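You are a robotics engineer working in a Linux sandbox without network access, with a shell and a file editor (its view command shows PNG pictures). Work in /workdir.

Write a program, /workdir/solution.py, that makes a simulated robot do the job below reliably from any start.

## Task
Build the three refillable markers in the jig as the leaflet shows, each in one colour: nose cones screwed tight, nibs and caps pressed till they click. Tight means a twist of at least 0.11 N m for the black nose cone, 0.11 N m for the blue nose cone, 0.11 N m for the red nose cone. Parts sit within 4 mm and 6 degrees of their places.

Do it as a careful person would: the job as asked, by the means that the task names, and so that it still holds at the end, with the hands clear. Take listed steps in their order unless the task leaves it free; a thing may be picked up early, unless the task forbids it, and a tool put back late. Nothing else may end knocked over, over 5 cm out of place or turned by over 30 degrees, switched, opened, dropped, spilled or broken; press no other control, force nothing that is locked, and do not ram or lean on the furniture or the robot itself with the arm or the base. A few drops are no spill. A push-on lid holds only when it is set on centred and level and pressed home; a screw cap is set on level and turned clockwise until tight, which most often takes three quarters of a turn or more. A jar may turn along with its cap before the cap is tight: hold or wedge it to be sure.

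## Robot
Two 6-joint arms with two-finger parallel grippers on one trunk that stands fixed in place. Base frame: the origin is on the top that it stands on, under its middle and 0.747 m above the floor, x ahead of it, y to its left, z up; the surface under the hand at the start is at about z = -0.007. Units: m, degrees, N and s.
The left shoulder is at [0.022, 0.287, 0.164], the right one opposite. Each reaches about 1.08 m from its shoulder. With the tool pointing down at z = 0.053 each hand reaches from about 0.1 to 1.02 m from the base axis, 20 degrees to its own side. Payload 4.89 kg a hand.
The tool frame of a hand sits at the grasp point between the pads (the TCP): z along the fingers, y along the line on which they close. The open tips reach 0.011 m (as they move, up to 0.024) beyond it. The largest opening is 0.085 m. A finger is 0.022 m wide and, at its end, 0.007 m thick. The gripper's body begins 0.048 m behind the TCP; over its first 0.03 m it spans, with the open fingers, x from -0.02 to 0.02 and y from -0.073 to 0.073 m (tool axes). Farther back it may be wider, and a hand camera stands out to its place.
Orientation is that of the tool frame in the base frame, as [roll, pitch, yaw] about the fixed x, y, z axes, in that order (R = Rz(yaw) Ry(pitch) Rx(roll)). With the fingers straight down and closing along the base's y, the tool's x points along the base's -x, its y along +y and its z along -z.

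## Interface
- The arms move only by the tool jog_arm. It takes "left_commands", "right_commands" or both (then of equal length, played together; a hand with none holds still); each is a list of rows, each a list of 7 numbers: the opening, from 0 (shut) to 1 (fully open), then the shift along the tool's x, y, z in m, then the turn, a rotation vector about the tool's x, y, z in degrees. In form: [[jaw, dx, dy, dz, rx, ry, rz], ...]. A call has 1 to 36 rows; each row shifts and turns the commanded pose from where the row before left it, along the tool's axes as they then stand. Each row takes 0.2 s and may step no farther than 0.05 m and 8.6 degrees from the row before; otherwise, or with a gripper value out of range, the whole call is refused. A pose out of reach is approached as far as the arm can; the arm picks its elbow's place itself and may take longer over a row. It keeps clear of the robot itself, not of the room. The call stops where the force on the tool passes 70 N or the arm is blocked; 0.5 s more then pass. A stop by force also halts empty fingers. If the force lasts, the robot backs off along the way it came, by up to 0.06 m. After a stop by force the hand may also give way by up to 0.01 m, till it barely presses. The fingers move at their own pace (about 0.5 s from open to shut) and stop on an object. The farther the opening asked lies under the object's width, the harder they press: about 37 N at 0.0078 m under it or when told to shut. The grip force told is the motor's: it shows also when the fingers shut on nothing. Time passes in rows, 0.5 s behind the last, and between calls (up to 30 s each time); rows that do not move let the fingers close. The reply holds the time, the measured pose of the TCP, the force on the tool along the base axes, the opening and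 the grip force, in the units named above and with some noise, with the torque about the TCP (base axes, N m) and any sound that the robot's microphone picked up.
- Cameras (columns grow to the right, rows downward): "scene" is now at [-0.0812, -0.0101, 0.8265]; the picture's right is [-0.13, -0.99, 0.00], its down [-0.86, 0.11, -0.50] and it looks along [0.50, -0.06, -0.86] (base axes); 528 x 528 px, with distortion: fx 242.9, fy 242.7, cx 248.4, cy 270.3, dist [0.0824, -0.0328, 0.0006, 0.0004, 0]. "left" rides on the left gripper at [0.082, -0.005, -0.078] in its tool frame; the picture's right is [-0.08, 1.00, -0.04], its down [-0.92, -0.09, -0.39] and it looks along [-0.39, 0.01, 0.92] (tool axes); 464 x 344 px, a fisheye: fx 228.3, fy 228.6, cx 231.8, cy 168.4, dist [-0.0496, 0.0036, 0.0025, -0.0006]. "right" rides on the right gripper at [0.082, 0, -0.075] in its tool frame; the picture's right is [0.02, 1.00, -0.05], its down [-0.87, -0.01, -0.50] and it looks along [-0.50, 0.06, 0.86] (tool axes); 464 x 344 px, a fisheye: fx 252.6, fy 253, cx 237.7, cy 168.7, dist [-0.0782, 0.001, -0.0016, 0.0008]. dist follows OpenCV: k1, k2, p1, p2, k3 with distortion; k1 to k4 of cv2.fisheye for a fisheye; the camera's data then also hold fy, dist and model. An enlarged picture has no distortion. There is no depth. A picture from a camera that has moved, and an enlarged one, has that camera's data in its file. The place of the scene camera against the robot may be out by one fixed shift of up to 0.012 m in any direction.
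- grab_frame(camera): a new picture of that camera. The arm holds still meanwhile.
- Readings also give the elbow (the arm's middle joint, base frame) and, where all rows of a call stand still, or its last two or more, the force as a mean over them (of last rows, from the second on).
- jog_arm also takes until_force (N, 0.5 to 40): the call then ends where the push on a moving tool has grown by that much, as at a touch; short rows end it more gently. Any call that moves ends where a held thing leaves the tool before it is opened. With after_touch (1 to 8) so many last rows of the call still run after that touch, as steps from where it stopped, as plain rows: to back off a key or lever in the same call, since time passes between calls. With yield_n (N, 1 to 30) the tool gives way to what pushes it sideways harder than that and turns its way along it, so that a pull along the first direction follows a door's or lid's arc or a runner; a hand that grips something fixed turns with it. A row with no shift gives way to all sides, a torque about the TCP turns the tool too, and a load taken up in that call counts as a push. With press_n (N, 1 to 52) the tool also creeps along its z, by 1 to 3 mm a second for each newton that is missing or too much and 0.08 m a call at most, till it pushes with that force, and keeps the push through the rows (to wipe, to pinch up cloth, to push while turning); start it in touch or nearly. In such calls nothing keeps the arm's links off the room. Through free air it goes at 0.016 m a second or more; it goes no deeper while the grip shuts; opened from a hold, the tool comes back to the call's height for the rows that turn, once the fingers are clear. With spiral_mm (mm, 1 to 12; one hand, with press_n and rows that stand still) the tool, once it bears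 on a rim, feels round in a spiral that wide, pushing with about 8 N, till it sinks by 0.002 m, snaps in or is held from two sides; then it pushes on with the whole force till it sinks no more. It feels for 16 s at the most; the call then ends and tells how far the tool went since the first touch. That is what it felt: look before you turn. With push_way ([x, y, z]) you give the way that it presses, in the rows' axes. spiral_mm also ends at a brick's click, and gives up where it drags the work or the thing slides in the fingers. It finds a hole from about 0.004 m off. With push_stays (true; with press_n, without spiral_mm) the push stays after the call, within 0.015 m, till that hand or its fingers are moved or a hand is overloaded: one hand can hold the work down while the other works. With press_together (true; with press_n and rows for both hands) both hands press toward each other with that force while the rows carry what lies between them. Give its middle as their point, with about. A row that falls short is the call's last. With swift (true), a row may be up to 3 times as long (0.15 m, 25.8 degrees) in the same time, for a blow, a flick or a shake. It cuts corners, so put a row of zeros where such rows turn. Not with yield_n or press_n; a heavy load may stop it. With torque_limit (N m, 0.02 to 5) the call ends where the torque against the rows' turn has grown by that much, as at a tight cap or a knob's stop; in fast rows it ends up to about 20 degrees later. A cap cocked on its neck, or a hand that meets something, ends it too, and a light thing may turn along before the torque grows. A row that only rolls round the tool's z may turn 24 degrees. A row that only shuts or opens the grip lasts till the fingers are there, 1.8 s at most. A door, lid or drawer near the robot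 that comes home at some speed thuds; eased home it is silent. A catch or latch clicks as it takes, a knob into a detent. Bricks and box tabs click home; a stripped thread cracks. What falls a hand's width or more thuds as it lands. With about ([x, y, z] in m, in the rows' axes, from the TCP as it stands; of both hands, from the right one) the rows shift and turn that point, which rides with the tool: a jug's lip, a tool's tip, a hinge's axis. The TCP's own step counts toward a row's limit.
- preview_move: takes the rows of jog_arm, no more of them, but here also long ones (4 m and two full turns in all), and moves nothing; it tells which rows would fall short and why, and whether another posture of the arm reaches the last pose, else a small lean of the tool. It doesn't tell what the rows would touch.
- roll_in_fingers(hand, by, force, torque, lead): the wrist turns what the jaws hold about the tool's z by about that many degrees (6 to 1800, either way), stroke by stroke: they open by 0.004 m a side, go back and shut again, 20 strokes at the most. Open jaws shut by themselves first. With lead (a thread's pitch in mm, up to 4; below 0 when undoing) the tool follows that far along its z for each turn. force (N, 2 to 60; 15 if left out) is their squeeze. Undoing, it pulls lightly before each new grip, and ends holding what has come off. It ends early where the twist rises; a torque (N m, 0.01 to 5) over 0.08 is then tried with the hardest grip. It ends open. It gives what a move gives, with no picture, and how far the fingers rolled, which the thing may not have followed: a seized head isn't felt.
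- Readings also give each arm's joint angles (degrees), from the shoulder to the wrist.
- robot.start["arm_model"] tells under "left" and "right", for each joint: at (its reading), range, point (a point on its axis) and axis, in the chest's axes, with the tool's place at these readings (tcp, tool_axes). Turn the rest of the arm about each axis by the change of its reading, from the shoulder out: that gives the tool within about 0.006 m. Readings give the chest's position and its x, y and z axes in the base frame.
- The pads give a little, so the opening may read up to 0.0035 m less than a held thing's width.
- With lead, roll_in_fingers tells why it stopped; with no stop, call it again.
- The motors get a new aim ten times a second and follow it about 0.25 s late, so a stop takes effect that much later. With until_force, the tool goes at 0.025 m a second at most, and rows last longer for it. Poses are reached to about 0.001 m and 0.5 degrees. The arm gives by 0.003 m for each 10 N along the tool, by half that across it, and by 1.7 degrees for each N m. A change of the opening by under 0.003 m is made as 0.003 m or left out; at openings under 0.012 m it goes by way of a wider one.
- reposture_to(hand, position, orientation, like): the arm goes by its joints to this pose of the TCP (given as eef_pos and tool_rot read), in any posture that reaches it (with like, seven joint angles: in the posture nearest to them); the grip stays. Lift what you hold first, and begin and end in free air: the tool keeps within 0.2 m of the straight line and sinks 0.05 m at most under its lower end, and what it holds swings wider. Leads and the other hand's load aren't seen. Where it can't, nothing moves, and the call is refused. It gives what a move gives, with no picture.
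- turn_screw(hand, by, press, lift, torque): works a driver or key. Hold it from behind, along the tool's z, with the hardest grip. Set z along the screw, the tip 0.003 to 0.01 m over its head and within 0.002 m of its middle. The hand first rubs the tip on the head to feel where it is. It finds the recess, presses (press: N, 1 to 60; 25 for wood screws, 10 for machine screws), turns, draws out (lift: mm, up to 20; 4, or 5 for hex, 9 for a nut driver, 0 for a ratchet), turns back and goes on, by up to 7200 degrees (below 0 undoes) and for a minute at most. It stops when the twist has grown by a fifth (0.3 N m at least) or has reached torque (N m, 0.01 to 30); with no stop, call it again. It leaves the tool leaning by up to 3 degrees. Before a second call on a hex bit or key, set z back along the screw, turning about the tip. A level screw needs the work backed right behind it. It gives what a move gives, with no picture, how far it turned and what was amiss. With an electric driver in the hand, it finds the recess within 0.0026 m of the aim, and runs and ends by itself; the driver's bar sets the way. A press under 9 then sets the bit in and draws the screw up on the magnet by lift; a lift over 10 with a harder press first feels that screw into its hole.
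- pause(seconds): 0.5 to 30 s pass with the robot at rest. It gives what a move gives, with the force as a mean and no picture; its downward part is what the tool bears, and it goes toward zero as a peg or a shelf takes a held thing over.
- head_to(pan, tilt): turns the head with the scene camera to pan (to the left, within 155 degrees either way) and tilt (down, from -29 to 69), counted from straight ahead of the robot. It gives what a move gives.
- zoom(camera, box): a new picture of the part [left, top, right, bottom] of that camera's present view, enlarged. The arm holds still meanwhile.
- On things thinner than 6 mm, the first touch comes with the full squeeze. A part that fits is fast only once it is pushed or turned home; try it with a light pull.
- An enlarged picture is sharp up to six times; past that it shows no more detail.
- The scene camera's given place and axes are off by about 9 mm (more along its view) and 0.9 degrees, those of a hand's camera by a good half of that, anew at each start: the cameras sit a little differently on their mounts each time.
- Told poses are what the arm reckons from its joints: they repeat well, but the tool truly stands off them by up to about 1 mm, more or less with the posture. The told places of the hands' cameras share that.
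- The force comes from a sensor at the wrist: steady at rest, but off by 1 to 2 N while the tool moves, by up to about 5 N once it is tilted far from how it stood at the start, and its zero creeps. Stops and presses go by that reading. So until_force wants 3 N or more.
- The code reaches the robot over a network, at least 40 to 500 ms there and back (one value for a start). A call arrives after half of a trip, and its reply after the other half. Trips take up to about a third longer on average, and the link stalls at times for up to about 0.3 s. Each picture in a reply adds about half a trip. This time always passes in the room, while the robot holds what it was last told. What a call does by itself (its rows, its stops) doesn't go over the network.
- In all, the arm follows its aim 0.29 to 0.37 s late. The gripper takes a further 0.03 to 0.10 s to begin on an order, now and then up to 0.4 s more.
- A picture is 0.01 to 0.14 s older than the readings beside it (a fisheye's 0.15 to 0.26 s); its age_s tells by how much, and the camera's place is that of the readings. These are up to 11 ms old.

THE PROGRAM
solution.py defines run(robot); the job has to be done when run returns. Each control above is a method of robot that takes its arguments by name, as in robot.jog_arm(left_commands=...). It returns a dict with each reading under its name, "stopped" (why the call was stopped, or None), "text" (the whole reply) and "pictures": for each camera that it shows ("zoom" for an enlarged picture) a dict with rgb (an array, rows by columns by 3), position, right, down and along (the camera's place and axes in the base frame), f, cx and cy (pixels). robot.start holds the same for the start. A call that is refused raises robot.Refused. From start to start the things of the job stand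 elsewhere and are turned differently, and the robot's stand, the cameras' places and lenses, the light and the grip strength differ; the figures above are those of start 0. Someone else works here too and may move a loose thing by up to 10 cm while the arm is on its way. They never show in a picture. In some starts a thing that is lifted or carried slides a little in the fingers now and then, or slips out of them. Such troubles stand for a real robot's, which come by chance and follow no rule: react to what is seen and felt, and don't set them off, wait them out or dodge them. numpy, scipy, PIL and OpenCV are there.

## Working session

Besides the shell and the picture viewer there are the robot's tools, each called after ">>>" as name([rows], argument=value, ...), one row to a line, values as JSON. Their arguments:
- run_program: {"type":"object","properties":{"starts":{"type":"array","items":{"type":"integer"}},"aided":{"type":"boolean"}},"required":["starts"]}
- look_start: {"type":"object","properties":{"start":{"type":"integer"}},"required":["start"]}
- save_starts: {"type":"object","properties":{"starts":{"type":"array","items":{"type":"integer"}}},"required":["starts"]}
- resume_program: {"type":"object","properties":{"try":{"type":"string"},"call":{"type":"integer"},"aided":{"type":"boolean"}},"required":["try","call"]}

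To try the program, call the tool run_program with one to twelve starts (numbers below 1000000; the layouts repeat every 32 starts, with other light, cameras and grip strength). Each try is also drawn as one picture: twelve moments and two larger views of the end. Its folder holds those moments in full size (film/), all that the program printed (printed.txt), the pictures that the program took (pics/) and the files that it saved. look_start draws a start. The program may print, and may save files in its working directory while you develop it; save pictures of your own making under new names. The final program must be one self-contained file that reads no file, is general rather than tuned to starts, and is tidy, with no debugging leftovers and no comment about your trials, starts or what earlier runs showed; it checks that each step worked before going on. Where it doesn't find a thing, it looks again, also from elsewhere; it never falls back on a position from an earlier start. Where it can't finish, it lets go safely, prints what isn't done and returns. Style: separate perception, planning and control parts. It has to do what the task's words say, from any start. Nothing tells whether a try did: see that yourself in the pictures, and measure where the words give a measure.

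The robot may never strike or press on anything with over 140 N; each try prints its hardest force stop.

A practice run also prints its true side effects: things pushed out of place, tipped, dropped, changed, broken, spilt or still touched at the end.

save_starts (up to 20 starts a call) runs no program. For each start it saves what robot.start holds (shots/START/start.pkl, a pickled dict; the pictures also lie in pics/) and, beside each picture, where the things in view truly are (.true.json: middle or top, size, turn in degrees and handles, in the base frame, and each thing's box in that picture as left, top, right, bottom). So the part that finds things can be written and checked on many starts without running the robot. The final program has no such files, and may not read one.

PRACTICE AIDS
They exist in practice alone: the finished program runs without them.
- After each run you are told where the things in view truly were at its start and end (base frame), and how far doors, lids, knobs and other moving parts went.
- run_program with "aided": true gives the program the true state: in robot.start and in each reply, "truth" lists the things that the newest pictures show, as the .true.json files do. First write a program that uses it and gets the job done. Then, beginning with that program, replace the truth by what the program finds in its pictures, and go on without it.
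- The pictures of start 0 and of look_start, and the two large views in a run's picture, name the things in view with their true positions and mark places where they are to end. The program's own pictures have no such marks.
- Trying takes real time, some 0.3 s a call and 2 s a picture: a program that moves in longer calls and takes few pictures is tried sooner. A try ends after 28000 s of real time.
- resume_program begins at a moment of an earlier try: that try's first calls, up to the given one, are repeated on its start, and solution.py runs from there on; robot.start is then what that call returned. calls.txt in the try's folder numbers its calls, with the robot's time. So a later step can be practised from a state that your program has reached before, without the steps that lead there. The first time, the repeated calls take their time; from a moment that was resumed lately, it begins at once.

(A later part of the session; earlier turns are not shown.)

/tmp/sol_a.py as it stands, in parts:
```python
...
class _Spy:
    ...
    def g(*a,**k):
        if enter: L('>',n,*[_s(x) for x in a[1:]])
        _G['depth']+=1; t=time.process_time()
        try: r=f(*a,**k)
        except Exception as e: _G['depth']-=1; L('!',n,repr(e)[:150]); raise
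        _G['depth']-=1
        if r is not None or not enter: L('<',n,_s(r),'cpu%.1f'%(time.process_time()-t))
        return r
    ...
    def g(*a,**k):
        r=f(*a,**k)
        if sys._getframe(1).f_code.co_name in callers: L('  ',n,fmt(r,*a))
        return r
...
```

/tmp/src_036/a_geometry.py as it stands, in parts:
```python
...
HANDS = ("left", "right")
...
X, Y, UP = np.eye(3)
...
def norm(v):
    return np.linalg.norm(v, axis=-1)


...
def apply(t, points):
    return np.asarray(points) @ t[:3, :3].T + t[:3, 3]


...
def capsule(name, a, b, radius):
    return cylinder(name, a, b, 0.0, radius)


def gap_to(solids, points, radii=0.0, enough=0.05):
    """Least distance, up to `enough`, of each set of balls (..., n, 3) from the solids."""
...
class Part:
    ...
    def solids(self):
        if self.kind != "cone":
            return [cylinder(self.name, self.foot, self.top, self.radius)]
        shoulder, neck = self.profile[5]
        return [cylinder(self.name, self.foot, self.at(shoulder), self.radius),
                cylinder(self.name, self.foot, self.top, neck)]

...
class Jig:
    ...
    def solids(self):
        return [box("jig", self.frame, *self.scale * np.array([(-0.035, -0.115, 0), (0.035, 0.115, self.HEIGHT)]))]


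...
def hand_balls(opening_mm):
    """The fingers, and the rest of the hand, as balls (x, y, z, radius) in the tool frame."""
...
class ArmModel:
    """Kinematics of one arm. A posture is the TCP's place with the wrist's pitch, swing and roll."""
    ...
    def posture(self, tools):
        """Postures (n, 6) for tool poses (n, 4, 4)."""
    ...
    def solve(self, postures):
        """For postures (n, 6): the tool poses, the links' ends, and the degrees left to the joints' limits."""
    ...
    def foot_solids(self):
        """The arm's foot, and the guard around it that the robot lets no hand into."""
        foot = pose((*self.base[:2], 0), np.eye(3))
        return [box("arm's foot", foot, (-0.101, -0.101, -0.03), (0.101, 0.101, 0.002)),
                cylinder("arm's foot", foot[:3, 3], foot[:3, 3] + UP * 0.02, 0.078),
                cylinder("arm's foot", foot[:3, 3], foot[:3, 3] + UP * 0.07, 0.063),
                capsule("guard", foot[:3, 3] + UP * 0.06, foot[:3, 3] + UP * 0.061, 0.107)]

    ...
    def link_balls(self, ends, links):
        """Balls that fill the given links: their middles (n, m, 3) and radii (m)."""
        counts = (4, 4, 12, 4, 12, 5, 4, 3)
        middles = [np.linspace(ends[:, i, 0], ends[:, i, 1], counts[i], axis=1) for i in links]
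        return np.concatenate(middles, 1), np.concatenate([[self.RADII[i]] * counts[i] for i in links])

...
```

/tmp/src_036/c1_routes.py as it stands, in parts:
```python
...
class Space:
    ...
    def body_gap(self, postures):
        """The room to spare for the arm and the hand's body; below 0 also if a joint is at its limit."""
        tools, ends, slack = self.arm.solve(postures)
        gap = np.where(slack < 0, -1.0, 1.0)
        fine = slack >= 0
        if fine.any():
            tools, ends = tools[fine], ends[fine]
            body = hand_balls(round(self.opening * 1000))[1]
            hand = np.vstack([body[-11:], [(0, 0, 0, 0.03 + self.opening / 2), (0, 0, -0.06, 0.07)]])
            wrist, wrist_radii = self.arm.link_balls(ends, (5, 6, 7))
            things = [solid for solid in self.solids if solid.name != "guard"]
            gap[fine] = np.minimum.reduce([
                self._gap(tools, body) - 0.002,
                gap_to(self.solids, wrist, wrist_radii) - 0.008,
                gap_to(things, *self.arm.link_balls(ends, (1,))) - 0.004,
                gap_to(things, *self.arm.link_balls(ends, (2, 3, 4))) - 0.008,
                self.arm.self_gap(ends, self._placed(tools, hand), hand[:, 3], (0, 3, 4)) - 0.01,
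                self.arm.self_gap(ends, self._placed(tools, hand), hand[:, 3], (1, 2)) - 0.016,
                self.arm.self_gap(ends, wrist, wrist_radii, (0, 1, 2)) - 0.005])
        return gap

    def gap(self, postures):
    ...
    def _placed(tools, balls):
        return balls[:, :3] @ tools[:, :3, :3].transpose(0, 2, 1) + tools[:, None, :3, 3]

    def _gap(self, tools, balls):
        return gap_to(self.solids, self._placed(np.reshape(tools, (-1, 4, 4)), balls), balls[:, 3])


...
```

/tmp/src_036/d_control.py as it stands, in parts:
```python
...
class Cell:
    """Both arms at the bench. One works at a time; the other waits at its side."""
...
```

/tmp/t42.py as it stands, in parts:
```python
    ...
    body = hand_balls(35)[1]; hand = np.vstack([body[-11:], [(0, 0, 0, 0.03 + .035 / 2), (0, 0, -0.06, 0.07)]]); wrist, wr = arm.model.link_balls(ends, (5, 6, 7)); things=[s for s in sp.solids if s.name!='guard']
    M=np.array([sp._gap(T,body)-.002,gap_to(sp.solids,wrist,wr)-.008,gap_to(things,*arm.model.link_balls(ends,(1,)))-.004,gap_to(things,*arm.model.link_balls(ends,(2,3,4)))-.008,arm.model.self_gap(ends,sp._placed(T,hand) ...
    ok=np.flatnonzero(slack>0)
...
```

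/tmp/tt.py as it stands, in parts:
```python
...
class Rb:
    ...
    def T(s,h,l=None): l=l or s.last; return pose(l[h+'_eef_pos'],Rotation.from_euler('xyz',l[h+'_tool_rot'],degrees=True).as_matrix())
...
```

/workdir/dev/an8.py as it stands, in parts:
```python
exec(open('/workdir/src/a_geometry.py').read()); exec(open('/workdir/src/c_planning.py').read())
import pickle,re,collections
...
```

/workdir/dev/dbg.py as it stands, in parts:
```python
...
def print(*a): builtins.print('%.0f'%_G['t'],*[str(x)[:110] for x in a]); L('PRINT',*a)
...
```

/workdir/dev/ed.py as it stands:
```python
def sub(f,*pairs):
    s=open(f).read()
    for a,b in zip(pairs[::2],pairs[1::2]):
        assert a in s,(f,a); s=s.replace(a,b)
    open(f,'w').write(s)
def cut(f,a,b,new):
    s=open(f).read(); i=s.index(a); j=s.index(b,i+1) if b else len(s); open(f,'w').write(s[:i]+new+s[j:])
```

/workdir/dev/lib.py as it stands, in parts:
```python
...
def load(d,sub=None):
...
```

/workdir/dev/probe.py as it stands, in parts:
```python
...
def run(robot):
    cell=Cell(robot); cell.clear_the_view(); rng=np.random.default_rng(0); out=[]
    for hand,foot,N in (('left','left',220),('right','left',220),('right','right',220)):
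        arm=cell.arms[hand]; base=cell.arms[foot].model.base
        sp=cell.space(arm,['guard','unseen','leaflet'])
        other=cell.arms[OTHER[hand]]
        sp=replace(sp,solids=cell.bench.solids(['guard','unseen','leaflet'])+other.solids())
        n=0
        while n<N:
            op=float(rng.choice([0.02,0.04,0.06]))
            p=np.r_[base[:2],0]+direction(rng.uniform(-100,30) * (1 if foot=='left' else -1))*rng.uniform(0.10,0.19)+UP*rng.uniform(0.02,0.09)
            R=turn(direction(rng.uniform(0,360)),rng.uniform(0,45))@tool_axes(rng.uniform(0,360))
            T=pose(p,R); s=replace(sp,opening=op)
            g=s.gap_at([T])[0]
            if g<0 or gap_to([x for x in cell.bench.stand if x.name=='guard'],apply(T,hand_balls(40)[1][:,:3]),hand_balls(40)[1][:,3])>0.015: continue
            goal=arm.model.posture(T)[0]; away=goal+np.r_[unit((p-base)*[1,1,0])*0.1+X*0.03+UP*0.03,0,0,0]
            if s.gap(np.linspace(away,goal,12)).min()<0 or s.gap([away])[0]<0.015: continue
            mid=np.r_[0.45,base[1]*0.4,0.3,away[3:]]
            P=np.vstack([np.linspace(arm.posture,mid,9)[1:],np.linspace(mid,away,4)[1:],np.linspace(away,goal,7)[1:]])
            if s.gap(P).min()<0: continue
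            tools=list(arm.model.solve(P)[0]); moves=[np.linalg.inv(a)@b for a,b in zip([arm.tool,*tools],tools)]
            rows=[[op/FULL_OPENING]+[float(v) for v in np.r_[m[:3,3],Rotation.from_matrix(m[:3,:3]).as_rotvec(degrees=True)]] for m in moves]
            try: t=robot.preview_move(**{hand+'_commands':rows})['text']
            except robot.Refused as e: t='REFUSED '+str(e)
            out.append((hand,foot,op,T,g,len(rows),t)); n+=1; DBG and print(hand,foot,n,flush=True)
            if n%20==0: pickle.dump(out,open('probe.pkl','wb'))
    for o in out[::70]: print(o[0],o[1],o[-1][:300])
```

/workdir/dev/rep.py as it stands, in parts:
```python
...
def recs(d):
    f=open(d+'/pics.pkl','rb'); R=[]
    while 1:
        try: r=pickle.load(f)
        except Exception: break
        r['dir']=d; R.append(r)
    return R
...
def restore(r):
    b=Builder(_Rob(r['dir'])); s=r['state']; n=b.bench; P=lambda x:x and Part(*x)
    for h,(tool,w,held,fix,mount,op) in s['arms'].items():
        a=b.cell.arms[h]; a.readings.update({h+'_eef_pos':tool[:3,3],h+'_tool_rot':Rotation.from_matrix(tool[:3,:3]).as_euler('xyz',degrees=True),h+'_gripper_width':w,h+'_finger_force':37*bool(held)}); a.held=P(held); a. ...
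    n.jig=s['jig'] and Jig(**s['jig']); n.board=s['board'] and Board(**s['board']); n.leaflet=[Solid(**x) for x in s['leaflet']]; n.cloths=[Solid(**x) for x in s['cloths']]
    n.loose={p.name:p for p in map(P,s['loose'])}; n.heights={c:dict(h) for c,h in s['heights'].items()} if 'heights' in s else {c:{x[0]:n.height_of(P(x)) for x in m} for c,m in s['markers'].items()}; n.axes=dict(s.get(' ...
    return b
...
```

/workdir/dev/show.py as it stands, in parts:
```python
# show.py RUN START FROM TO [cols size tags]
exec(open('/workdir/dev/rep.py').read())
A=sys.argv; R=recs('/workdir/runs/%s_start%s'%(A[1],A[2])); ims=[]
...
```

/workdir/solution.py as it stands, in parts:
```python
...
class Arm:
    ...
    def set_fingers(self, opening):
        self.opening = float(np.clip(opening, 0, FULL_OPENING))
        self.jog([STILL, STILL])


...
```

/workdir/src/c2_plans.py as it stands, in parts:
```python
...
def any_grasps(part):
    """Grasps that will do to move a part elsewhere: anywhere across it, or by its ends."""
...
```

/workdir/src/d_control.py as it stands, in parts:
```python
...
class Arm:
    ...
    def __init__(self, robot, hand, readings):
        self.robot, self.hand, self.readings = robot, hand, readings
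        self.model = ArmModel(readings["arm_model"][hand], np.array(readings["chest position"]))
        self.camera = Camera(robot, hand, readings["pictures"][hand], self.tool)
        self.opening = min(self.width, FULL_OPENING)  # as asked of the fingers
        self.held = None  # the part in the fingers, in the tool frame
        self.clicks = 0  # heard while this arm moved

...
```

>>> run_program(starts=[63], aided=true)

```text
start 63: the program ran to its end; ended at 181 s after 664 calls; force stops 0; side effects: none; picture: runs/037_start63/film.png
truly, at the start (base frame, m): black barrel middle [0.152, 0.169, 0.027], turned 99.0 degrees; black ink cartridge middle [0.301, 0.192, 0.064], turned -149.0 degrees; blue barrel middle [0.133, 0.293, 0.027], turned 99.0 degrees; blue ink cartridge middle [0.281, 0.317, 0.064], turned -103.0 degrees; red barrel middle [0.143, 0.231, 0.027], turned 99.0 degrees; red ink cartridge middle [0.291, 0.255, 0.064], turned 38.0 degrees; black nose cone middle [0.269, -0.363, 0.022], turned 119.0 degrees; black felt nib middle [0.188, -0.376, 0.012], turned -24.0 degrees; black broad cap middle [0.343, -0.354, 0.021], turned 159.0 degrees; blue nose cone middle [0.377, -0.085, 0.022], turned 161.0 degrees; blue felt nib middle [0.195, -0.258, 0.012], turned -5.0 degrees; blue broad cap middle [0.356, -0.202, 0.021], turned -172.0 degrees; red nose cone middle [0.467, -0.305, 0.022], turned 96.0 degrees; red felt nib middle [0.18, -0.191, 0.012], turned -49.0 degrees; red broad cap middle [0.384, 0.152, 0.021], turned 149.0 degrees; refillable marker leaflet middle [0.508, 0.241, 0.131], turned -81.0 degrees
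truly, at the end (base frame, m): black barrel middle [0.152, 0.169, 0.027], turned 99.0 degrees; black ink cartridge middle [0.301, 0.192, 0.064], turned -149.0 degrees; blue barrel middle [0.133, 0.293, 0.027], turned 99.0 degrees; blue ink cartridge middle [0.281, 0.317, 0.064], turned -103.0 degrees; red barrel middle [0.143, 0.231, 0.027], turned 99.0 degrees; red ink cartridge middle [0.291, 0.255, 0.064], turned 38.0 degrees; black nose cone middle [0.269, -0.363, 0.022], turned 119.0 degrees; black felt nib middle [0.188, -0.376, 0.012], turned -24.0 degrees; black broad cap middle [0.343, -0.354, 0.021], turned 159.0 degrees; blue nose cone middle [0.377, -0.085, 0.022], turned 161.0 degrees; blue felt nib middle [0.195, -0.258, 0.012], turned -5.0 degrees; blue broad cap middle [0.356, -0.202, 0.021], turned -172.0 degrees; red nose cone middle [0.467, -0.305, 0.022], turned 96.0 degrees; red felt nib middle [0.18, -0.191, 0.012], turned -49.0 degrees; red broad cap middle [0.384, 0.152, 0.021], turned 149.0 degrees
left left left hand would fall short: row 17 (row 17: the arm would meet the robot's body; short by 0.004 m and 1.0 degrees; no clear posture reaches the last pose from here; it does with the tool turned by [-1.0, 14.0, 6.0] degrees about the base axes)
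left left left hand would fall short: row 17 (row 17: the arm would meet the robot's body; short by 0.017 m and 0.0 degrees; no clear posture reaches the last pose from here)
left left left hand would fall short: row 17 (row 17: the arm would meet the robot's body; short by 0.008 m and 0.0 degrees; no clear posture reaches the last pose from here; it does with the tool turned by [29.0, -5.0, -6.0] degrees about the base axes)
left left every row is in reach
right left every row is in reach
right left every row is in reach
right left every row is in reach
right right every row is in reach
right right every row is in reach
right right every row is in reach
```

```bash
cd /workdir && export OMP_NUM_THREADS=1 && cat > /tmp/t44.py <<'EOF'
exec(open('/workdir/dev/rep.py').read())
import re,collections
O=pickle.load(open('/workdir/runs/037_start63/probe.pkl','rb'))
print(collections.Counter((o[0],o[1],re.sub(r'row \d+|rows? [\d, -]+','',o[-1].split(';')[0])[:90]) for o in O))
st=pickle.load(open('/workdir/shots/4/start.pkl','rb')); M={h:ArmModel(st['arm_model'][h],np.array(st['chest position'])) for h in HANDS}
import matplotlib; matplotlib.use('Agg'); import matplotlib.pyplot as plt
EOF
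timeout 100 python3 /tmp/t44.py
```

```text
Counter({('left', 'left', "left hand would fall short:  (: the arm would meet the robot's body"): 128, ('right', 'right', "right hand would fall short:  (: the arm would meet the robot's body"): 128, ('right', 'left', 'every row is in reach'): 91, ('left', 'left', 'every row is in reach'): 89, ('right', 'left', "right hand would fall short:  (: the arm would meet the robot's body"): 89, ('right', 'right', 'every row is in reach'): 83, ('right', 'left', "right hand would fall short: , 17 (: the arm would meet the robot's body"): 18, ('right', 'left', 'right hand would fall short:  (: the arm would meet the other arm'): 12, ('right', 'right', "right hand would fall short: , 17 (: the arm would meet the robot's body"): 9, ('left', 'left', "left hand would fall short: , 17 (: the arm would meet the robot's body"): 3, ('right', 'left', 'right hand would fall short: , 10, 11, 12, 13, 14, 15, 16, 17 (: the arm would meet the ot'): 3, ('right', 'left', 'right hand would fall short: , 17 (: the arm would meet the other arm'): 3, ('right', 'left', 'right hand would fall short: , 11, 12, 13, 14, 15, 16, 17 (: the arm would meet the other '): 2, ('right', 'left', 'right hand would fall short: , 16, 17 (: the arm would meet the other arm'): 1, ('right', 'left', 'right hand would fall short: , 15, 16, 17 (: the arm would meet the other arm'): 1})Traceback (most recent call last):
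  File "/tmp/t44.py", line 6, in <module>
    import matplotlib; matplotlib.use('Agg'); import matplotlib.pyplot as plt
    ^^^^^^^^^^^^^^^^^
ModuleNotFoundError: No module named 'matplotlib'
```

```bash
cd /workdir && export OMP_NUM_THREADS=1 && cat > /tmp/t44.py <<'EOF'
exec(open('/workdir/dev/rep.py').read())
from scipy.optimize import minimize
O=[o for o in pickle.load(open('/workdir/runs/037_start63/probe.pkl','rb')) if 'other' not in o[-1].split(';')[0]]
y=np.array(['in reach' in o[-1] for o in O]); T=np.array([o[3] for o in O]); B=np.array([(0.06,0.42 if o[1]=='left' else -0.42,0) for o in O]); T[:,:3,3]-=B; op=np.array([o[2] for o in O]); g=np.array([o[4] for o in O])
def acc(v,name):
    o=np.argsort(v); e=np.cumsum(y[o])+((~y).sum()-np.cumsum(~y[o])); i=e.argmin(); print(name,'errors',e[i],'of',len(y),'at',v[o][i].round(4),'okmin',np.sort(v[y])[:3].round(3),'badmax',np.sort(v[~y])[-5:].round(3))
acc(g,'real')
def dist(P,z0,z1):
    W=np.einsum('nij,mj->nmi',T[:,:3,:3],P)+T[:,None,:3,3]; return np.hypot(norm(W[...,:2]),W[...,2]-np.clip(W[...,2],z0,z1))
hb=hand_balls(40)[1]; acc((dist(hb[:,:3],.06,.06)-hb[:,3]).min(1)-.107,'guard')
def f(x):
    P=np.array([(0,0,x[2]),(0,0,x[4]),(0,0,x[6]),(x[8],0,x[9]),(0,x[11],x[12]),(0,-x[11],x[12])]); r=np.array([x[3],x[5],x[7],x[10],x[13],x[13]])
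    return dist(P,x[0],x[1])-r
best=None; rng=np.random.default_rng(0)
for k in range(10):
    x=np.array([.03,.09,0,.13,-.06,.14,-.12,.14,.085,-.1,.13,.04,-.05,.11])+rng.normal(0,.012,14)
    for s in (.008,.004,.002,.001):
        L=lambda x:np.logaddexp(0,-np.where(y,1,-1)*f(x).min(1)/s).mean(); r=minimize(L,x,method='BFGS'); x=r.x
    print(round(r.fun,3),x.round(3),np.bincount(f(x).argmin(1),minlength=6)); acc(f(x).min(1),'  fit')
EOF
timeout 500 python3 /tmp/t44.py
```

```text
real errors 217 of 638 at 0.0148 okmin [0. 0. 0.] badmax [0.022 0.022 0.022 0.022 0.022]
guard errors 181 of 638 at 0.0081 okmin [-0.019 -0.019 -0.015] badmax [0.015 0.015 0.015 0.015 0.015]
0.512 [-0.125  0.052  0.25   0.051 -0.211  0.15  -0.208  0.189 -0.067 -0.195 -0.008  0.041 -0.021  0.125] [ 24   0   1   0 333 280]
  fit errors 95 of 638 at 0.0003 okmin [-0.008 -0.008 -0.007] badmax [0.005 0.005 0.006 0.008 0.032]
1.674 [-0.054  0.042  0.013  0.131 -0.012  0.149 -0.26   0.271  0.008 -0.045  0.163  0.041 -0.059  0.099] [  1 489   8 140   0   0]
  fit errors 141 of 638 at 0.0039 okmin [-0.033 -0.03  -0.025] badmax [0.009 0.009 0.009 0.01  0.013]
0.489 [  0.209   0.052   0.119   0.024  -0.154   0.079 -48.502  48.448   0.014  -0.007   0.127   0.042  -0.018   0.122] [  0   0  19  20 318 281]
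  fit errors 94 of 638 at 0.0006 okmin [-0.011 -0.009 -0.008] badmax [0.004 0.005 0.005 0.01  0.014]
0.842 [-0.133  0.207 -0.009  0.08  -0.034  0.11  -0.094  0.1    0.013 -0.02   0.065  0.038 -0.018  0.122] [  0   0   0   0 341 297]
  fit errors 117 of 638 at 0.0019 okmin [-0.017 -0.017 -0.015] badmax [0.008 0.008 0.011 0.013 0.033]
0.513 [-0.107  0.052  0.253  0.067 -0.081  0.114 -0.139  0.111 -0.023  0.062  0.06   0.041 -0.021  0.125] [ 24   0   0   0 332 282]
  fit errors 96 of 638 at 0.0003 okmin [-0.008 -0.008 -0.007] badmax [0.005 0.005 0.006 0.008 0.031]
0.512 [-0.123  0.052  0.251  0.053  0.06  -0.052 -0.522  0.467 -0.218 -1.132  0.398  0.041 -0.021  0.125] [ 25   0   2   0 331 280]
  fit errors 95 of 638 at 0.0003 okmin [-0.008 -0.007 -0.007] badmax [0.005 0.005 0.006 0.008 0.032]
0.517 [ 0.052  0.052  0.088  0.092 -0.198  0.132 -0.109  0.064  0.007 -0.045  0.098  0.041 -0.021  0.124] [  4   0   0   0 339 295]
  fit errors 98 of 638 at 0.0001 okmin [-0.008 -0.008 -0.008] badmax [0.005 0.006 0.006 0.008 0.032]
0.522 [ 0.008  0.052  0.174  0.09  -0.078  0.06  -0.112  0.117  0.092 -0.13  -0.015  0.041 -0.021  0.124] [  2   0   0   0 339 297]
  fit errors 99 of 638 at 0.0003 okmin [-0.008 -0.008 -0.008] badmax [0.005 0.005 0.006 0.008 0.032]
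1.696 [ 0.046  0.044 -0.016  0.151 -0.076  0.169 -0.08   0.153 -0.024 -0.092  0.141  0.023 -0.052  0.101] [566  72   0   0   0   0]
  fit errors 145 of 638 at 0.0031 okmin [-0.033 -0.03  -0.026] badmax [0.009 0.009 0.01  0.011 0.011]
0.467 [  0.141   0.051  -0.088   0.099  -0.113  -0.071 -43.868  43.814   0.116  -0.024   0.071   0.041  -0.017   0.122] [  0   0  17  10 324 287]
  fit errors 96 of 638 at 0.0005 okmin [-0.009 -0.008 -0.008] badmax [0.004 0.005 0.006 0.006 0.01 ]
```

```bash
cd /workdir && export OMP_NUM_THREADS=1 && sed -i '/^def f(x)/,$d' /tmp/t44.py && cat /tmp/t44.py > /tmp/t45.py && cat >> /tmp/t45.py <<'EOF'
fb=hand_balls(85)[0]
for z0,z1 in((.03,.03),(.05,.05),(.06,.06),(0,.1)): acc((dist(fb[:,:3],z0,z1)-fb[:,3]).min(1),'fingers %s %s'%(z0,z1))
side=np.array([1 if o[1]=='left' else -1 for o in O]); own=np.array([o[0]==o[1] for o in O])
P=np.array([(0,.041,-.02),(0,-.041,-.02)]); W=np.einsum('nij,mj->nmi',T[:,:3,:3],P)+T[:,None,:3,3]; d=dist(P,.052,.052); w=W[np.arange(len(W)),d.argmin(1)]
im=np.full((800,1500,3),255,np.uint8)
for p,ok,s,dd,o in zip(w,y,side,d.min(1),op):
    c=(0,160,0) if ok else (0,0,255)
    cv2.circle(im,(int((norm(p[:2])-.06)*4000),int(750-p[2]*4000)),3,c,-1)
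    cv2.circle(im,(int(1050+np.degrees(np.arctan2(p[1],p[0]))*3),int((380 if s>0 else 780)-(dd-.08)*4000)),3,c,-1)
cv2.imwrite('/workdir/v/a.png',im)
for o in (.02,.04,.06):
    m=op==o; v=d.min(1); print(o,np.sort(v[m&y])[:5].round(3),np.sort(v[m&~y])[-5:].round(3))
EOF
timeout 500 python3 /tmp/t45.py
```

```text
real errors 217 of 638 at 0.0148 okmin [0. 0. 0.] badmax [0.022 0.022 0.022 0.022 0.022]
guard errors 181 of 638 at 0.0081 okmin [-0.019 -0.019 -0.015] badmax [0.015 0.015 0.015 0.015 0.015]
fingers 0.03 0.03 errors 99 of 638 at 0.0998 okmin [0.092 0.093 0.093] badmax [0.106 0.106 0.108 0.11  0.138]
fingers 0.05 0.05 errors 83 of 638 at 0.0974 okmin [0.083 0.088 0.089] badmax [0.1   0.102 0.104 0.104 0.137]
fingers 0.06 0.06 errors 88 of 638 at 0.0969 okmin [0.079 0.086 0.086] badmax [0.1   0.102 0.102 0.104 0.138]
fingers 0 0.1 errors 110 of 638 at 0.0949 okmin [0.075 0.076 0.08 ] badmax [0.099 0.1   0.101 0.103 0.137]
0.02 [0.116 0.119 0.12  0.12  0.12 ] [0.126 0.127 0.127 0.127 0.128]
0.04 [0.118 0.118 0.119 0.119 0.12 ] [0.129 0.13  0.131 0.133 0.156]
0.06 [0.116 0.117 0.119 0.119 0.12 ] [0.127 0.127 0.128 0.128 0.128]
```

View /workdir/v/a.png

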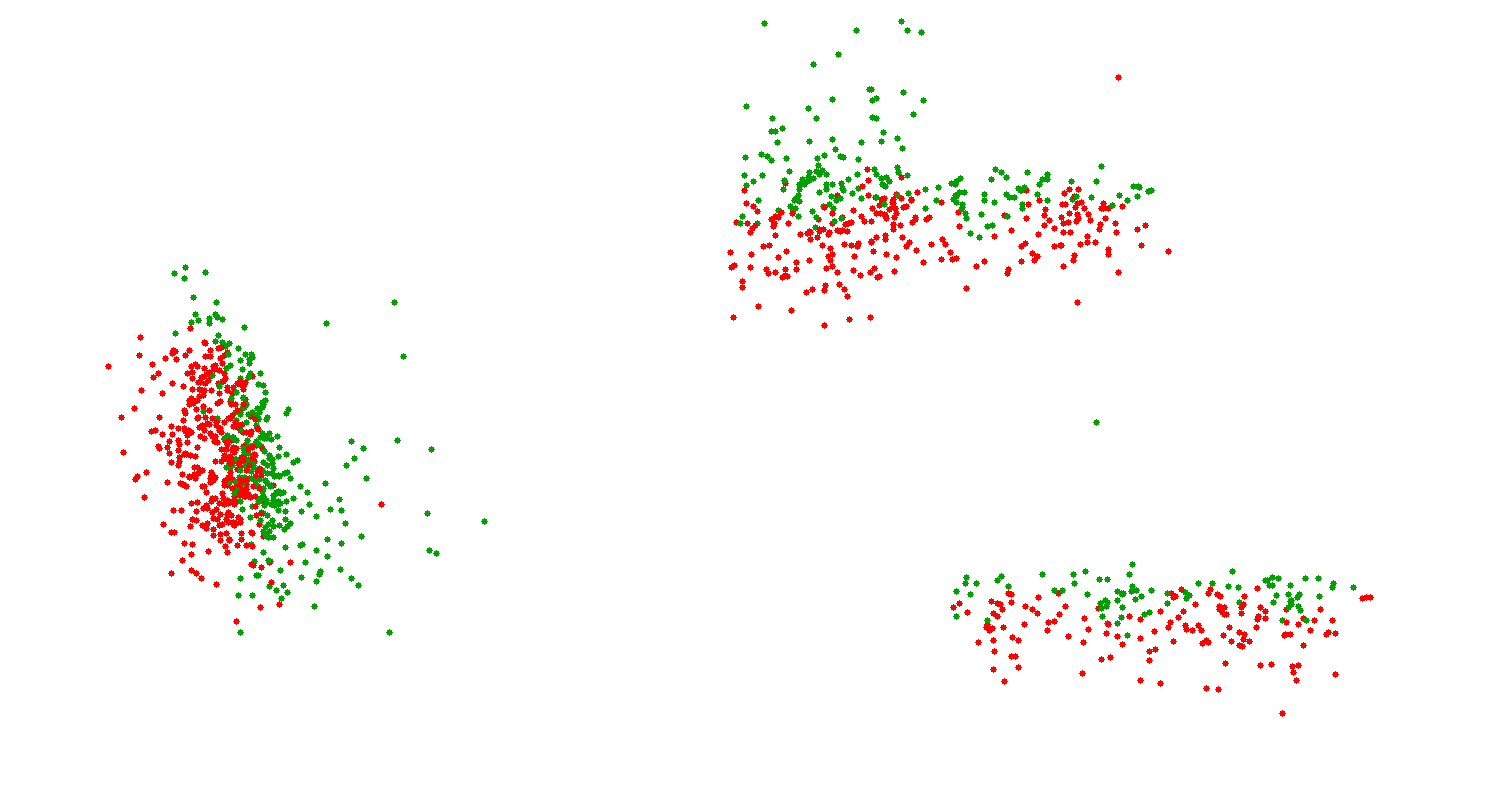

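```bash
cd /workdir && python3 - <<'EOF'
exec(open('dev/ed.py').read())
sub('dev/probe.py',"op=float(rng.choice([0.02,0.04,0.06]))","op=0.025","        n=0\n","        n=0; arm.set_fingers(0.025)\n",",3])>0.015: continue",",3])>0.02: continue")
EOF
cat src/*.py dev/probe.py > solution.py
```

```text
(no output)
```

>>> run_program(starts=[63], aided=true)

```text
start 63: the program ran to its end; ended at 121 s after 667 calls; force stops 0; side effects: none; picture: runs/038_start63/film.png
truly, at the start (base frame, m): black barrel middle [0.152, 0.169, 0.027], turned 99.0 degrees; black ink cartridge middle [0.301, 0.192, 0.064], turned -149.0 degrees; blue barrel middle [0.133, 0.293, 0.027], turned 99.0 degrees; blue ink cartridge middle [0.281, 0.317, 0.064], turned -103.0 degrees; red barrel middle [0.143, 0.231, 0.027], turned 99.0 degrees; red ink cartridge middle [0.291, 0.255, 0.064], turned 38.0 degrees; black nose cone middle [0.269, -0.363, 0.022], turned 119.0 degrees; black felt nib middle [0.188, -0.376, 0.012], turned -24.0 degrees; black broad cap middle [0.343, -0.354, 0.021], turned 159.0 degrees; blue nose cone middle [0.377, -0.085, 0.022], turned 161.0 degrees; blue felt nib middle [0.195, -0.258, 0.012], turned -5.0 degrees; blue broad cap middle [0.356, -0.202, 0.021], turned -172.0 degrees; red nose cone middle [0.467, -0.305, 0.022], turned 96.0 degrees; red felt nib middle [0.18, -0.191, 0.012], turned -49.0 degrees; red broad cap middle [0.384, 0.152, 0.021], turned 149.0 degrees; refillable marker leaflet middle [0.508, 0.241, 0.131], turned -81.0 degrees
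truly, at the end (base frame, m): black barrel middle [0.152, 0.169, 0.027], turned 99.0 degrees; black ink cartridge middle [0.301, 0.192, 0.064], turned -149.0 degrees; blue barrel middle [0.133, 0.293, 0.027], turned 99.0 degrees; blue ink cartridge middle [0.281, 0.317, 0.064], turned -103.0 degrees; red barrel middle [0.143, 0.231, 0.027], turned 99.0 degrees; red ink cartridge middle [0.291, 0.255, 0.064], turned 38.0 degrees; black nose cone middle [0.269, -0.363, 0.022], turned 119.0 degrees; black felt nib middle [0.188, -0.376, 0.012], turned -24.0 degrees; black broad cap middle [0.343, -0.354, 0.021], turned 159.0 degrees; blue nose cone middle [0.377, -0.085, 0.022], turned 161.0 degrees; blue felt nib middle [0.195, -0.258, 0.012], turned -5.0 degrees; blue broad cap middle [0.356, -0.202, 0.021], turned -172.0 degrees; red nose cone middle [0.467, -0.305, 0.022], turned 96.0 degrees; red felt nib middle [0.18, -0.191, 0.012], turned -49.0 degrees; red broad cap middle [0.384, 0.152, 0.021], turned 149.0 degrees
left left every row is in reach
left left every row is in reach
left left every row is in reach
left left every row is in reach
right left every row is in reach
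right left right hand would fall short: row 17 (row 17: the arm would meet the other arm; short by 0.004 m and 0.0 degrees; no clear posture reaches the last pose from here; it does with the tool turned by [11.0, -11.0, 0.0] degrees about the base axes)
right left every row is in reach
right right every row is in reach
right right every row is in reach
right right every row is in reach
```

```bash
cd /workdir && export OMP_NUM_THREADS=1 && sed -i 's/037_/038_/' /tmp/t45.py && sed -i 's/(.02,.04,.06)/(.025,)/' /tmp/t45.py && cat >> /tmp/t45.py <<'EOF'
for yy in (0.0,.011,.02,.03,.036,.041,.045):
  for zz in (-.005,-.02,-.035):
    acc(dist(np.array([(0,yy,zz),(0,-yy,zz)]),.052,.052).min(1),'%s %s'%(yy,zz))
EOF
timeout 500 python3 /tmp/t45.py
```

```text
real errors 66 of 645 at 0.0 okmin [0. 0. 0.] badmax [0.02  0.021 0.021 0.022 0.022]
guard errors 53 of 645 at -0.0191 okmin [-0.017 -0.017 -0.015] badmax [0.018 0.018 0.018 0.018 0.019]
fingers 0.03 0.03 errors 54 of 645 at 0.0772 okmin [0.075 0.077 0.078] badmax [0.102 0.102 0.104 0.105 0.112]
fingers 0.05 0.05 errors 53 of 645 at 0.0735 okmin [0.072 0.076 0.076] badmax [0.093 0.095 0.097 0.099 0.108]
fingers 0.06 0.06 errors 51 of 645 at 0.0764 okmin [0.072 0.074 0.075] badmax [0.094 0.096 0.098 0.099 0.107]
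fingers 0 0.1 errors 47 of 645 at 0.0742 okmin [0.07  0.07  0.072] badmax [0.093 0.095 0.097 0.099 0.106]
0.025 [0.1   0.103 0.103 0.104 0.104] [0.127 0.129 0.134 0.135 0.137]
0.0 -0.005 errors 52 of 645 at 0.1229 okmin [0.118 0.12  0.122] badmax [0.138 0.147 0.16  0.178 0.179]
0.0 -0.02 errors 52 of 645 at 0.1316 okmin [0.121 0.127 0.128] badmax [0.144 0.144 0.165 0.172 0.174]
0.0 -0.035 errors 53 of 645 at 0.135 okmin [0.125 0.135 0.135] badmax [0.154 0.155 0.168 0.171 0.172]
0.011 -0.005 errors 43 of 645 at 0.1189 okmin [0.116 0.117 0.117] badmax [0.131 0.138 0.151 0.168 0.169]
0.011 -0.02 errors 45 of 645 at 0.1259 okmin [0.12  0.124 0.124] badmax [0.137 0.138 0.157 0.162 0.164]
0.011 -0.035 errors 47 of 645 at 0.1339 okmin [0.125 0.131 0.132] badmax [0.149 0.149 0.157 0.16  0.164]
0.02 -0.005 errors 41 of 645 at 0.1138 okmin [0.109 0.109 0.11 ] badmax [0.126 0.131 0.143 0.16  0.161]
0.02 -0.02 errors 45 of 645 at 0.1191 okmin [0.116 0.119 0.119] badmax [0.133 0.133 0.15  0.154 0.156]
0.02 -0.035 errors 47 of 645 at 0.1268 okmin [0.125 0.125 0.127] badmax [0.145 0.146 0.149 0.152 0.157]
0.03 -0.005 errors 43 of 645 at 0.1099 okmin [0.1   0.101 0.101] badmax [0.121 0.123 0.136 0.151 0.153]
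0.03 -0.02 errors 48 of 645 at 0.1116 okmin [0.108 0.111 0.112] badmax [0.129 0.13  0.142 0.145 0.147]
0.03 -0.035 errors 47 of 645 at 0.1192 okmin [0.117 0.118 0.12 ] badmax [0.142 0.142 0.142 0.142 0.15 ]
0.036 -0.005 errors 50 of 645 at 0.0997 okmin [0.095 0.097 0.097] badmax [0.119 0.119 0.131 0.146 0.147]
0.036 -0.02 errors 51 of 645 at 0.1074 okmin [0.104 0.107 0.107] badmax [0.128 0.129 0.138 0.139 0.141]
0.036 -0.035 errors 51 of 645 at 0.115 okmin [0.112 0.114 0.115] badmax [0.139 0.14  0.141 0.141 0.146]
0.041 -0.005 errors 53 of 645 at 0.0964 okmin [0.091 0.093 0.094] badmax [0.117 0.118 0.127 0.142 0.143]
0.041 -0.02 errors 52 of 645 at 0.1018 okmin [0.1   0.103 0.103] badmax [0.127 0.129 0.134 0.135 0.137]
0.041 -0.035 errors 52 of 645 at 0.1114 okmin [0.107 0.11  0.111] badmax [0.138 0.139 0.14  0.141 0.142]
0.045 -0.005 errors 53 of 645 at 0.0938 okmin [0.088 0.09  0.091] badmax [0.116 0.118 0.125 0.139 0.14 ]
0.045 -0.02 errors 52 of 645 at 0.0984 okmin [0.097 0.099 0.1  ] badmax [0.126 0.13  0.131 0.132 0.133]
0.045 -0.035 errors 53 of 645 at 0.109 okmin [0.103 0.108 0.108] badmax [0.138 0.138 0.139 0.14  0.142]
```

```bash
cd /workdir && export OMP_NUM_THREADS=1 && python3 - <<'EOF'
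exec(open('dev/ed.py').read())
sub('src/a_geometry.py','capsule("guard", foot[:3, 3] + UP * 0.06, foot[:3, 3] + UP * 0.061, 0.107)','capsule("guard", foot[:3, 3] + UP * 0.05, foot[:3, 3] + UP * 0.051, 0.1)',"that the robot lets no hand into","that the robot lets no finger into")
sub('src/c1_routes.py',"""            hand = np.vstack([body[-11:], [(0, 0, 0, 0.03 + self.opening / 2), (0, 0, -0.06, 0.07)]])
""","""            hand = np.vstack([body[-11:], [(0, 0, 0, 0.03 + self.opening / 2), (0, 0, -0.06, 0.07)]])
""","                self._gap(tools, body) - 0.002,\n                gap_to(self.solids, wrist, wrist_radii) - 0.008,","                gap_to(things, self._placed(tools, body), body[:, 3]) - 0.002,\n                gap_to(things, wrist, wrist_radii) - 0.008,")
EOF
sed -i 's/sp._gap(T,body)-.002,gap_to(sp.solids,wrist,wr)/gap_to(things,sp._placed(T,body),body[:,3])-.002,sp.finger_gap(T)+.003,gap_to(things,wrist,wr)/' /tmp/t42.py; timeout 500 python3 /tmp/t42.py 50
```

```text
[0.1324 0.2929 0.0268] [-0.9874 -0.1585 -0.0004]
left [0.06   0.4199 0.1639] -0.13398545999999997 -0.13797095999999998 [[-164.0, 164.0], [-89.0, 106.0], [8.0, 158.0], [-60.0, 267.0], [-169.0, 169.0]]
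1380 slack ok 222 finger ok 216 body [-0.01  -0.01  -0.01  -0.01  -0.009 -0.009 -0.009 -0.007 -0.007 -0.007]
[   0.191    0.298    0.046   27.106    5.089 -163.112] 5.9 [-0.007  0.009  0.039  0.022  0.042  0.053  0.024  0.073]
[   0.19     0.298    0.045   27.105    5.094 -163.123] 5.9 [-0.007  0.009  0.039  0.022  0.042  0.053  0.024  0.073]
[   0.19     0.298    0.045   27.104    5.098 -163.13 ] 5.9 [-0.007  0.008  0.038  0.022  0.042  0.053  0.024  0.072]
[ 0.152  0.292  0.044 46.195  1.651 15.154] 10.7 [-0.009  0.008  0.005  0.022  0.042  0.032 -0.003  0.092]
[ 0.152  0.292  0.044 46.195  1.651 15.154] 10.7 [-0.009  0.008  0.005  0.022  0.042  0.032 -0.003  0.092]
[ 0.152  0.292  0.044 46.195  1.651 15.154] 10.7 [-0.009  0.008  0.005  0.022  0.042  0.032 -0.003  0.092]
[   0.161    0.294    0.045   15.456    6.902 -157.805] 1.0 [-0.01   0.003  0.042  0.022  0.042  0.031 -0.002  0.032]
[   0.161    0.294    0.044   15.454    6.907 -157.825] 1.0 [-0.01   0.002  0.042  0.022  0.042  0.03  -0.002  0.031]
ranked 0
None 0.24537181854248047
right [ 0.06   -0.4201  0.1639] 0.13403124999999996 0.13802928 [[-164.0, 164.0], [-89.0, 106.0], [8.0, 158.0], [-60.0, 267.0], [-169.0, 169.0]]
1380 slack ok 1380 finger ok 42 body [-0.014 -0.014 -0.014 -0.014 -0.014 -0.014 -0.014 -0.014 -0.014 -0.014]
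[  0.087   0.282   0.046 -18.259 -21.038 -74.097] 31.0 [-0.002  0.004  0.019  0.022  0.042  0.043  0.382  0.269]
[  0.087   0.282   0.046 -18.259 -21.038 105.903] 31.0 [-0.002  0.004  0.019  0.022  0.042  0.043  0.382  0.269]
[  0.087   0.282   0.045 -18.266 -21.032 105.923] 31.0 [-0.002  0.004  0.019  0.022  0.042  0.043  0.382  0.269]
[  0.087   0.282   0.045 -18.266 -21.032 -74.077] 31.0 [-0.002  0.004  0.019  0.022  0.042  0.043  0.382  0.269]
[  0.087   0.282   0.045 -18.27  -21.028 -74.066] 31.0 [-0.002  0.003  0.019  0.022  0.042  0.043  0.382  0.269]
[  0.087   0.282   0.045 -18.27  -21.028 105.934] 31.0 [-0.002  0.003  0.019  0.022  0.042  0.043  0.382  0.269]
[  0.101   0.284   0.044 -21.265 -42.106 -76.592] 9.9 [-0.002 -0.001  0.031  0.022  0.022  0.016  0.365  0.274]
[  0.101   0.284   0.044 -21.265 -42.106 103.408] 9.9 [-0.002 -0.001  0.031  0.022  0.022  0.016  0.365  0.274]
ranked 0
None 0.28110241889953613
```

```bash
cd /workdir && export OMP_NUM_THREADS=1 && cat > /tmp/t46.py <<'EOF'
exec(open('/workdir/dev/rep.py').read())
r=[r for r in recs('/workdir/runs/036_start63') if r.get('n')==50][0]
b=restore(r); part=b.bench.loose['blue barrel']; L=b.cell.arms['left']; R=b.cell.arms['right']; S=L.solids(Cell.PARKS['left'])
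for run,op in(('037',85),('038',25)):
    O=[o for o in pickle.load(open(f'/workdir/runs/{run}_start63/probe.pkl','rb')) if o[0]!=o[1]]
    res={}
    for o in O:
        B=np.vstack(hand_balls(op)); P=apply(o[3],B[:,:3]); ends=R.model.solve(R.model.posture(o[3]))[1]; w,wr=R.model.link_balls(ends,(2,3,4,5,6,7))
        k='ok' if 'in reach' in o[-1] else 'other' if 'other' in o[-1].split(';')[0] else 'body'
        res.setdefault(k,[]).append([float(gap_to([s],P,B[:,3])) for s in S[:3]]+[float(gap_to(S,w[0],wr))])
    for k in('ok','other'):
        a=np.array(res[k]); print(run,k,len(a)); print(np.sort(a,0)[:4].T.round(3).tolist() if k=='ok' else a.round(3).tolist())
for h,arm in b.cell.arms.items():
    space=replace(b.cell.space(arm,[part.name]),opening=.035); G=any_grasps(part); tools=np.array([g.tool for g in G]); P=arm.model.posture(tools); g=space.gap(P); B=hand_balls(35)[1]
    for i in np.argsort(-g)[:24:3]:
        W=apply(tools[i],B[:,:3]); d=[gap_to([s],W,B[:,3]) for s in space.solids]; s=space.solids[np.argmin(d)]; j=np.argmin([gap_to([s],W[k:k+1],B[k:k+1,3]) for k in range(len(B))]); print(h,P[i].round(3),g[i].round(4),s.name,s.centre,B[j])
EOF
timeout 500 python3 /tmp/t46.py
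```

```text
037 ok 91
[[0.006, 0.006, 0.006, 0.007], [-0.003, -0.002, -0.002, -0.0], [0.015, 0.016, 0.02, 0.022], [0.008, 0.01, 0.012, 0.014]]
037 other 22
[[0.012, -0.001, 0.042, 0.039], [0.025, -0.0, 0.025, 0.05], [0.022, -0.001, 0.014, 0.034], [0.003, 0.005, 0.05, 0.05], [-0.012, -0.007, 0.035, 0.05], [0.002, 0.002, 0.05, 0.032], [-0.002, -0.008, 0.042, 0.05], [0.02, 0.014, 0.05, 0.042], [0.027, 0.008, 0.025, 0.025], [0.004, 0.005, 0.05, 0.016], [0.028, -0.003, 0.011, 0.019], [0.033, 0.004, 0.012, 0.047], [0.011, 0.003, 0.033, 0.05], [0.016, 0.019, 0.05, 0.05], [0.029, 0.013, 0.029, 0.013], [0.012, 0.001, 0.05, 0.05], [0.03, 0.003, 0.018, 0.05], [-0.003, -0.003, 0.05, 0.05], [0.007, 0.009, 0.038, 0.05], [0.023, 0.003, 0.014, 0.05], [0.009, 0.006, 0.027, 0.05], [0.001, 0.001, 0.05, 0.036]]
038 ok 172
[[0.003, 0.007, 0.007, 0.007], [0.002, 0.002, 0.003, 0.003], [0.016, 0.02, 0.021, 0.021], [0.008, 0.009, 0.01, 0.01]]
038 other 15
[[0.016, 0.01, 0.023, 0.049], [0.004, 0.004, 0.05, 0.02], [0.025, 0.009, 0.023, 0.045], [0.017, 0.003, 0.038, 0.041], [0.03, 0.007, 0.022, 0.036], [0.025, 0.006, 0.022, 0.015], [0.041, 0.009, 0.023, 0.013], [0.013, 0.02, 0.05, 0.04], [0.011, 0.006, 0.032, 0.05], [0.05, 0.011, 0.022, 0.01], [0.011, 0.006, 0.029, 0.019], [0.017, 0.012, 0.05, 0.044], [0.006, 0.002, 0.05, 0.05], [0.011, 0.006, 0.014, 0.049], [0.019, 0.023, 0.05, 0.05]]
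left [   0.191    0.298    0.046   27.106    5.089 -163.112] -0.007 blue cartridge [0.2813 0.3166 0.0638] [ 0.085  0.    -0.104  0.03 ]
left [ 0.152  0.292  0.044 46.195  1.651 15.154] -0.0091 blue cartridge [0.2813 0.3166 0.0638] [-0.04   0.    -0.118  0.024]
left [   0.161    0.294    0.045   15.456    6.902 -157.805] -0.0096 blue cartridge [0.2813 0.3166 0.0638] [ 0.085  0.    -0.104  0.03 ]
left [   0.161    0.294    0.044   15.453    6.91  -157.837] -0.01 blue cartridge [0.2813 0.3166 0.0638] [ 0.085  0.    -0.104  0.03 ]
left [ 0.19   0.298  0.045 27.104  5.098 16.87 ] -0.0102 blue cartridge [0.2813 0.3166 0.0638] [-0.04   0.    -0.1    0.024]
left [ 0.161  0.294  0.045 36.63   2.915 16.43 ] -0.0106 blue cartridge [0.2813 0.3166 0.0638] [-0.04   0.    -0.118  0.024]
left [ 0.178  0.296  0.046 27.158  4.779 17.494] -0.0116 blue cartridge [0.2813 0.3166 0.0638] [-0.04   0.    -0.1    0.024]
left [ 0.14   0.29   0.044 46.204  1.318 15.473] -0.0138 blue cartridge [0.2813 0.3166 0.0638] [-0.04   0.    -0.118  0.024]
right [  0.087   0.282   0.046 -18.259 -21.038 -74.097] -0.002 guard [0.06   0.4199 0.0505] [ 0.007   0.0468 -0.0381  0.009 ]
right [  0.087   0.282   0.045 -18.266 -21.032 -74.077] -0.0022 guard [0.06   0.4199 0.0505] [ 0.007   0.0468 -0.0381  0.009 ]
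right [  0.101   0.284   0.044 -21.265 -42.106 -76.592] -0.0023 guard [0.06   0.4199 0.0505] [ 0.007   0.0468 -0.0381  0.009 ]
right [  0.101   0.284   0.044 -21.265 -42.106 103.408] -0.0023 guard [0.06   0.4199 0.0505] [-0.007  -0.0468 -0.0381  0.009 ]
right [  0.092   0.283   0.045 -15.356  -7.2   -70.113] -0.0039 arm [0.06   0.4199 0.0939] [-0.007   0.0632 -0.0785  0.009 ]
right [  0.092   0.283   0.044 -15.357  -7.198 -70.107] -0.004 arm [0.06   0.4199 0.0939] [-0.007   0.0632 -0.0785  0.009 ]
right [  0.099   0.284   0.046 -18.655 -20.692 -72.986] -0.0041 arm [0.06   0.4199 0.0939] [-0.007   0.0632 -0.0785  0.009 ]
right [  0.104   0.284   0.045 -20.428 -31.263 -74.658] -0.0042 guard [0.06   0.4199 0.0505] [ 0.007   0.0468 -0.0381  0.009 ]
```

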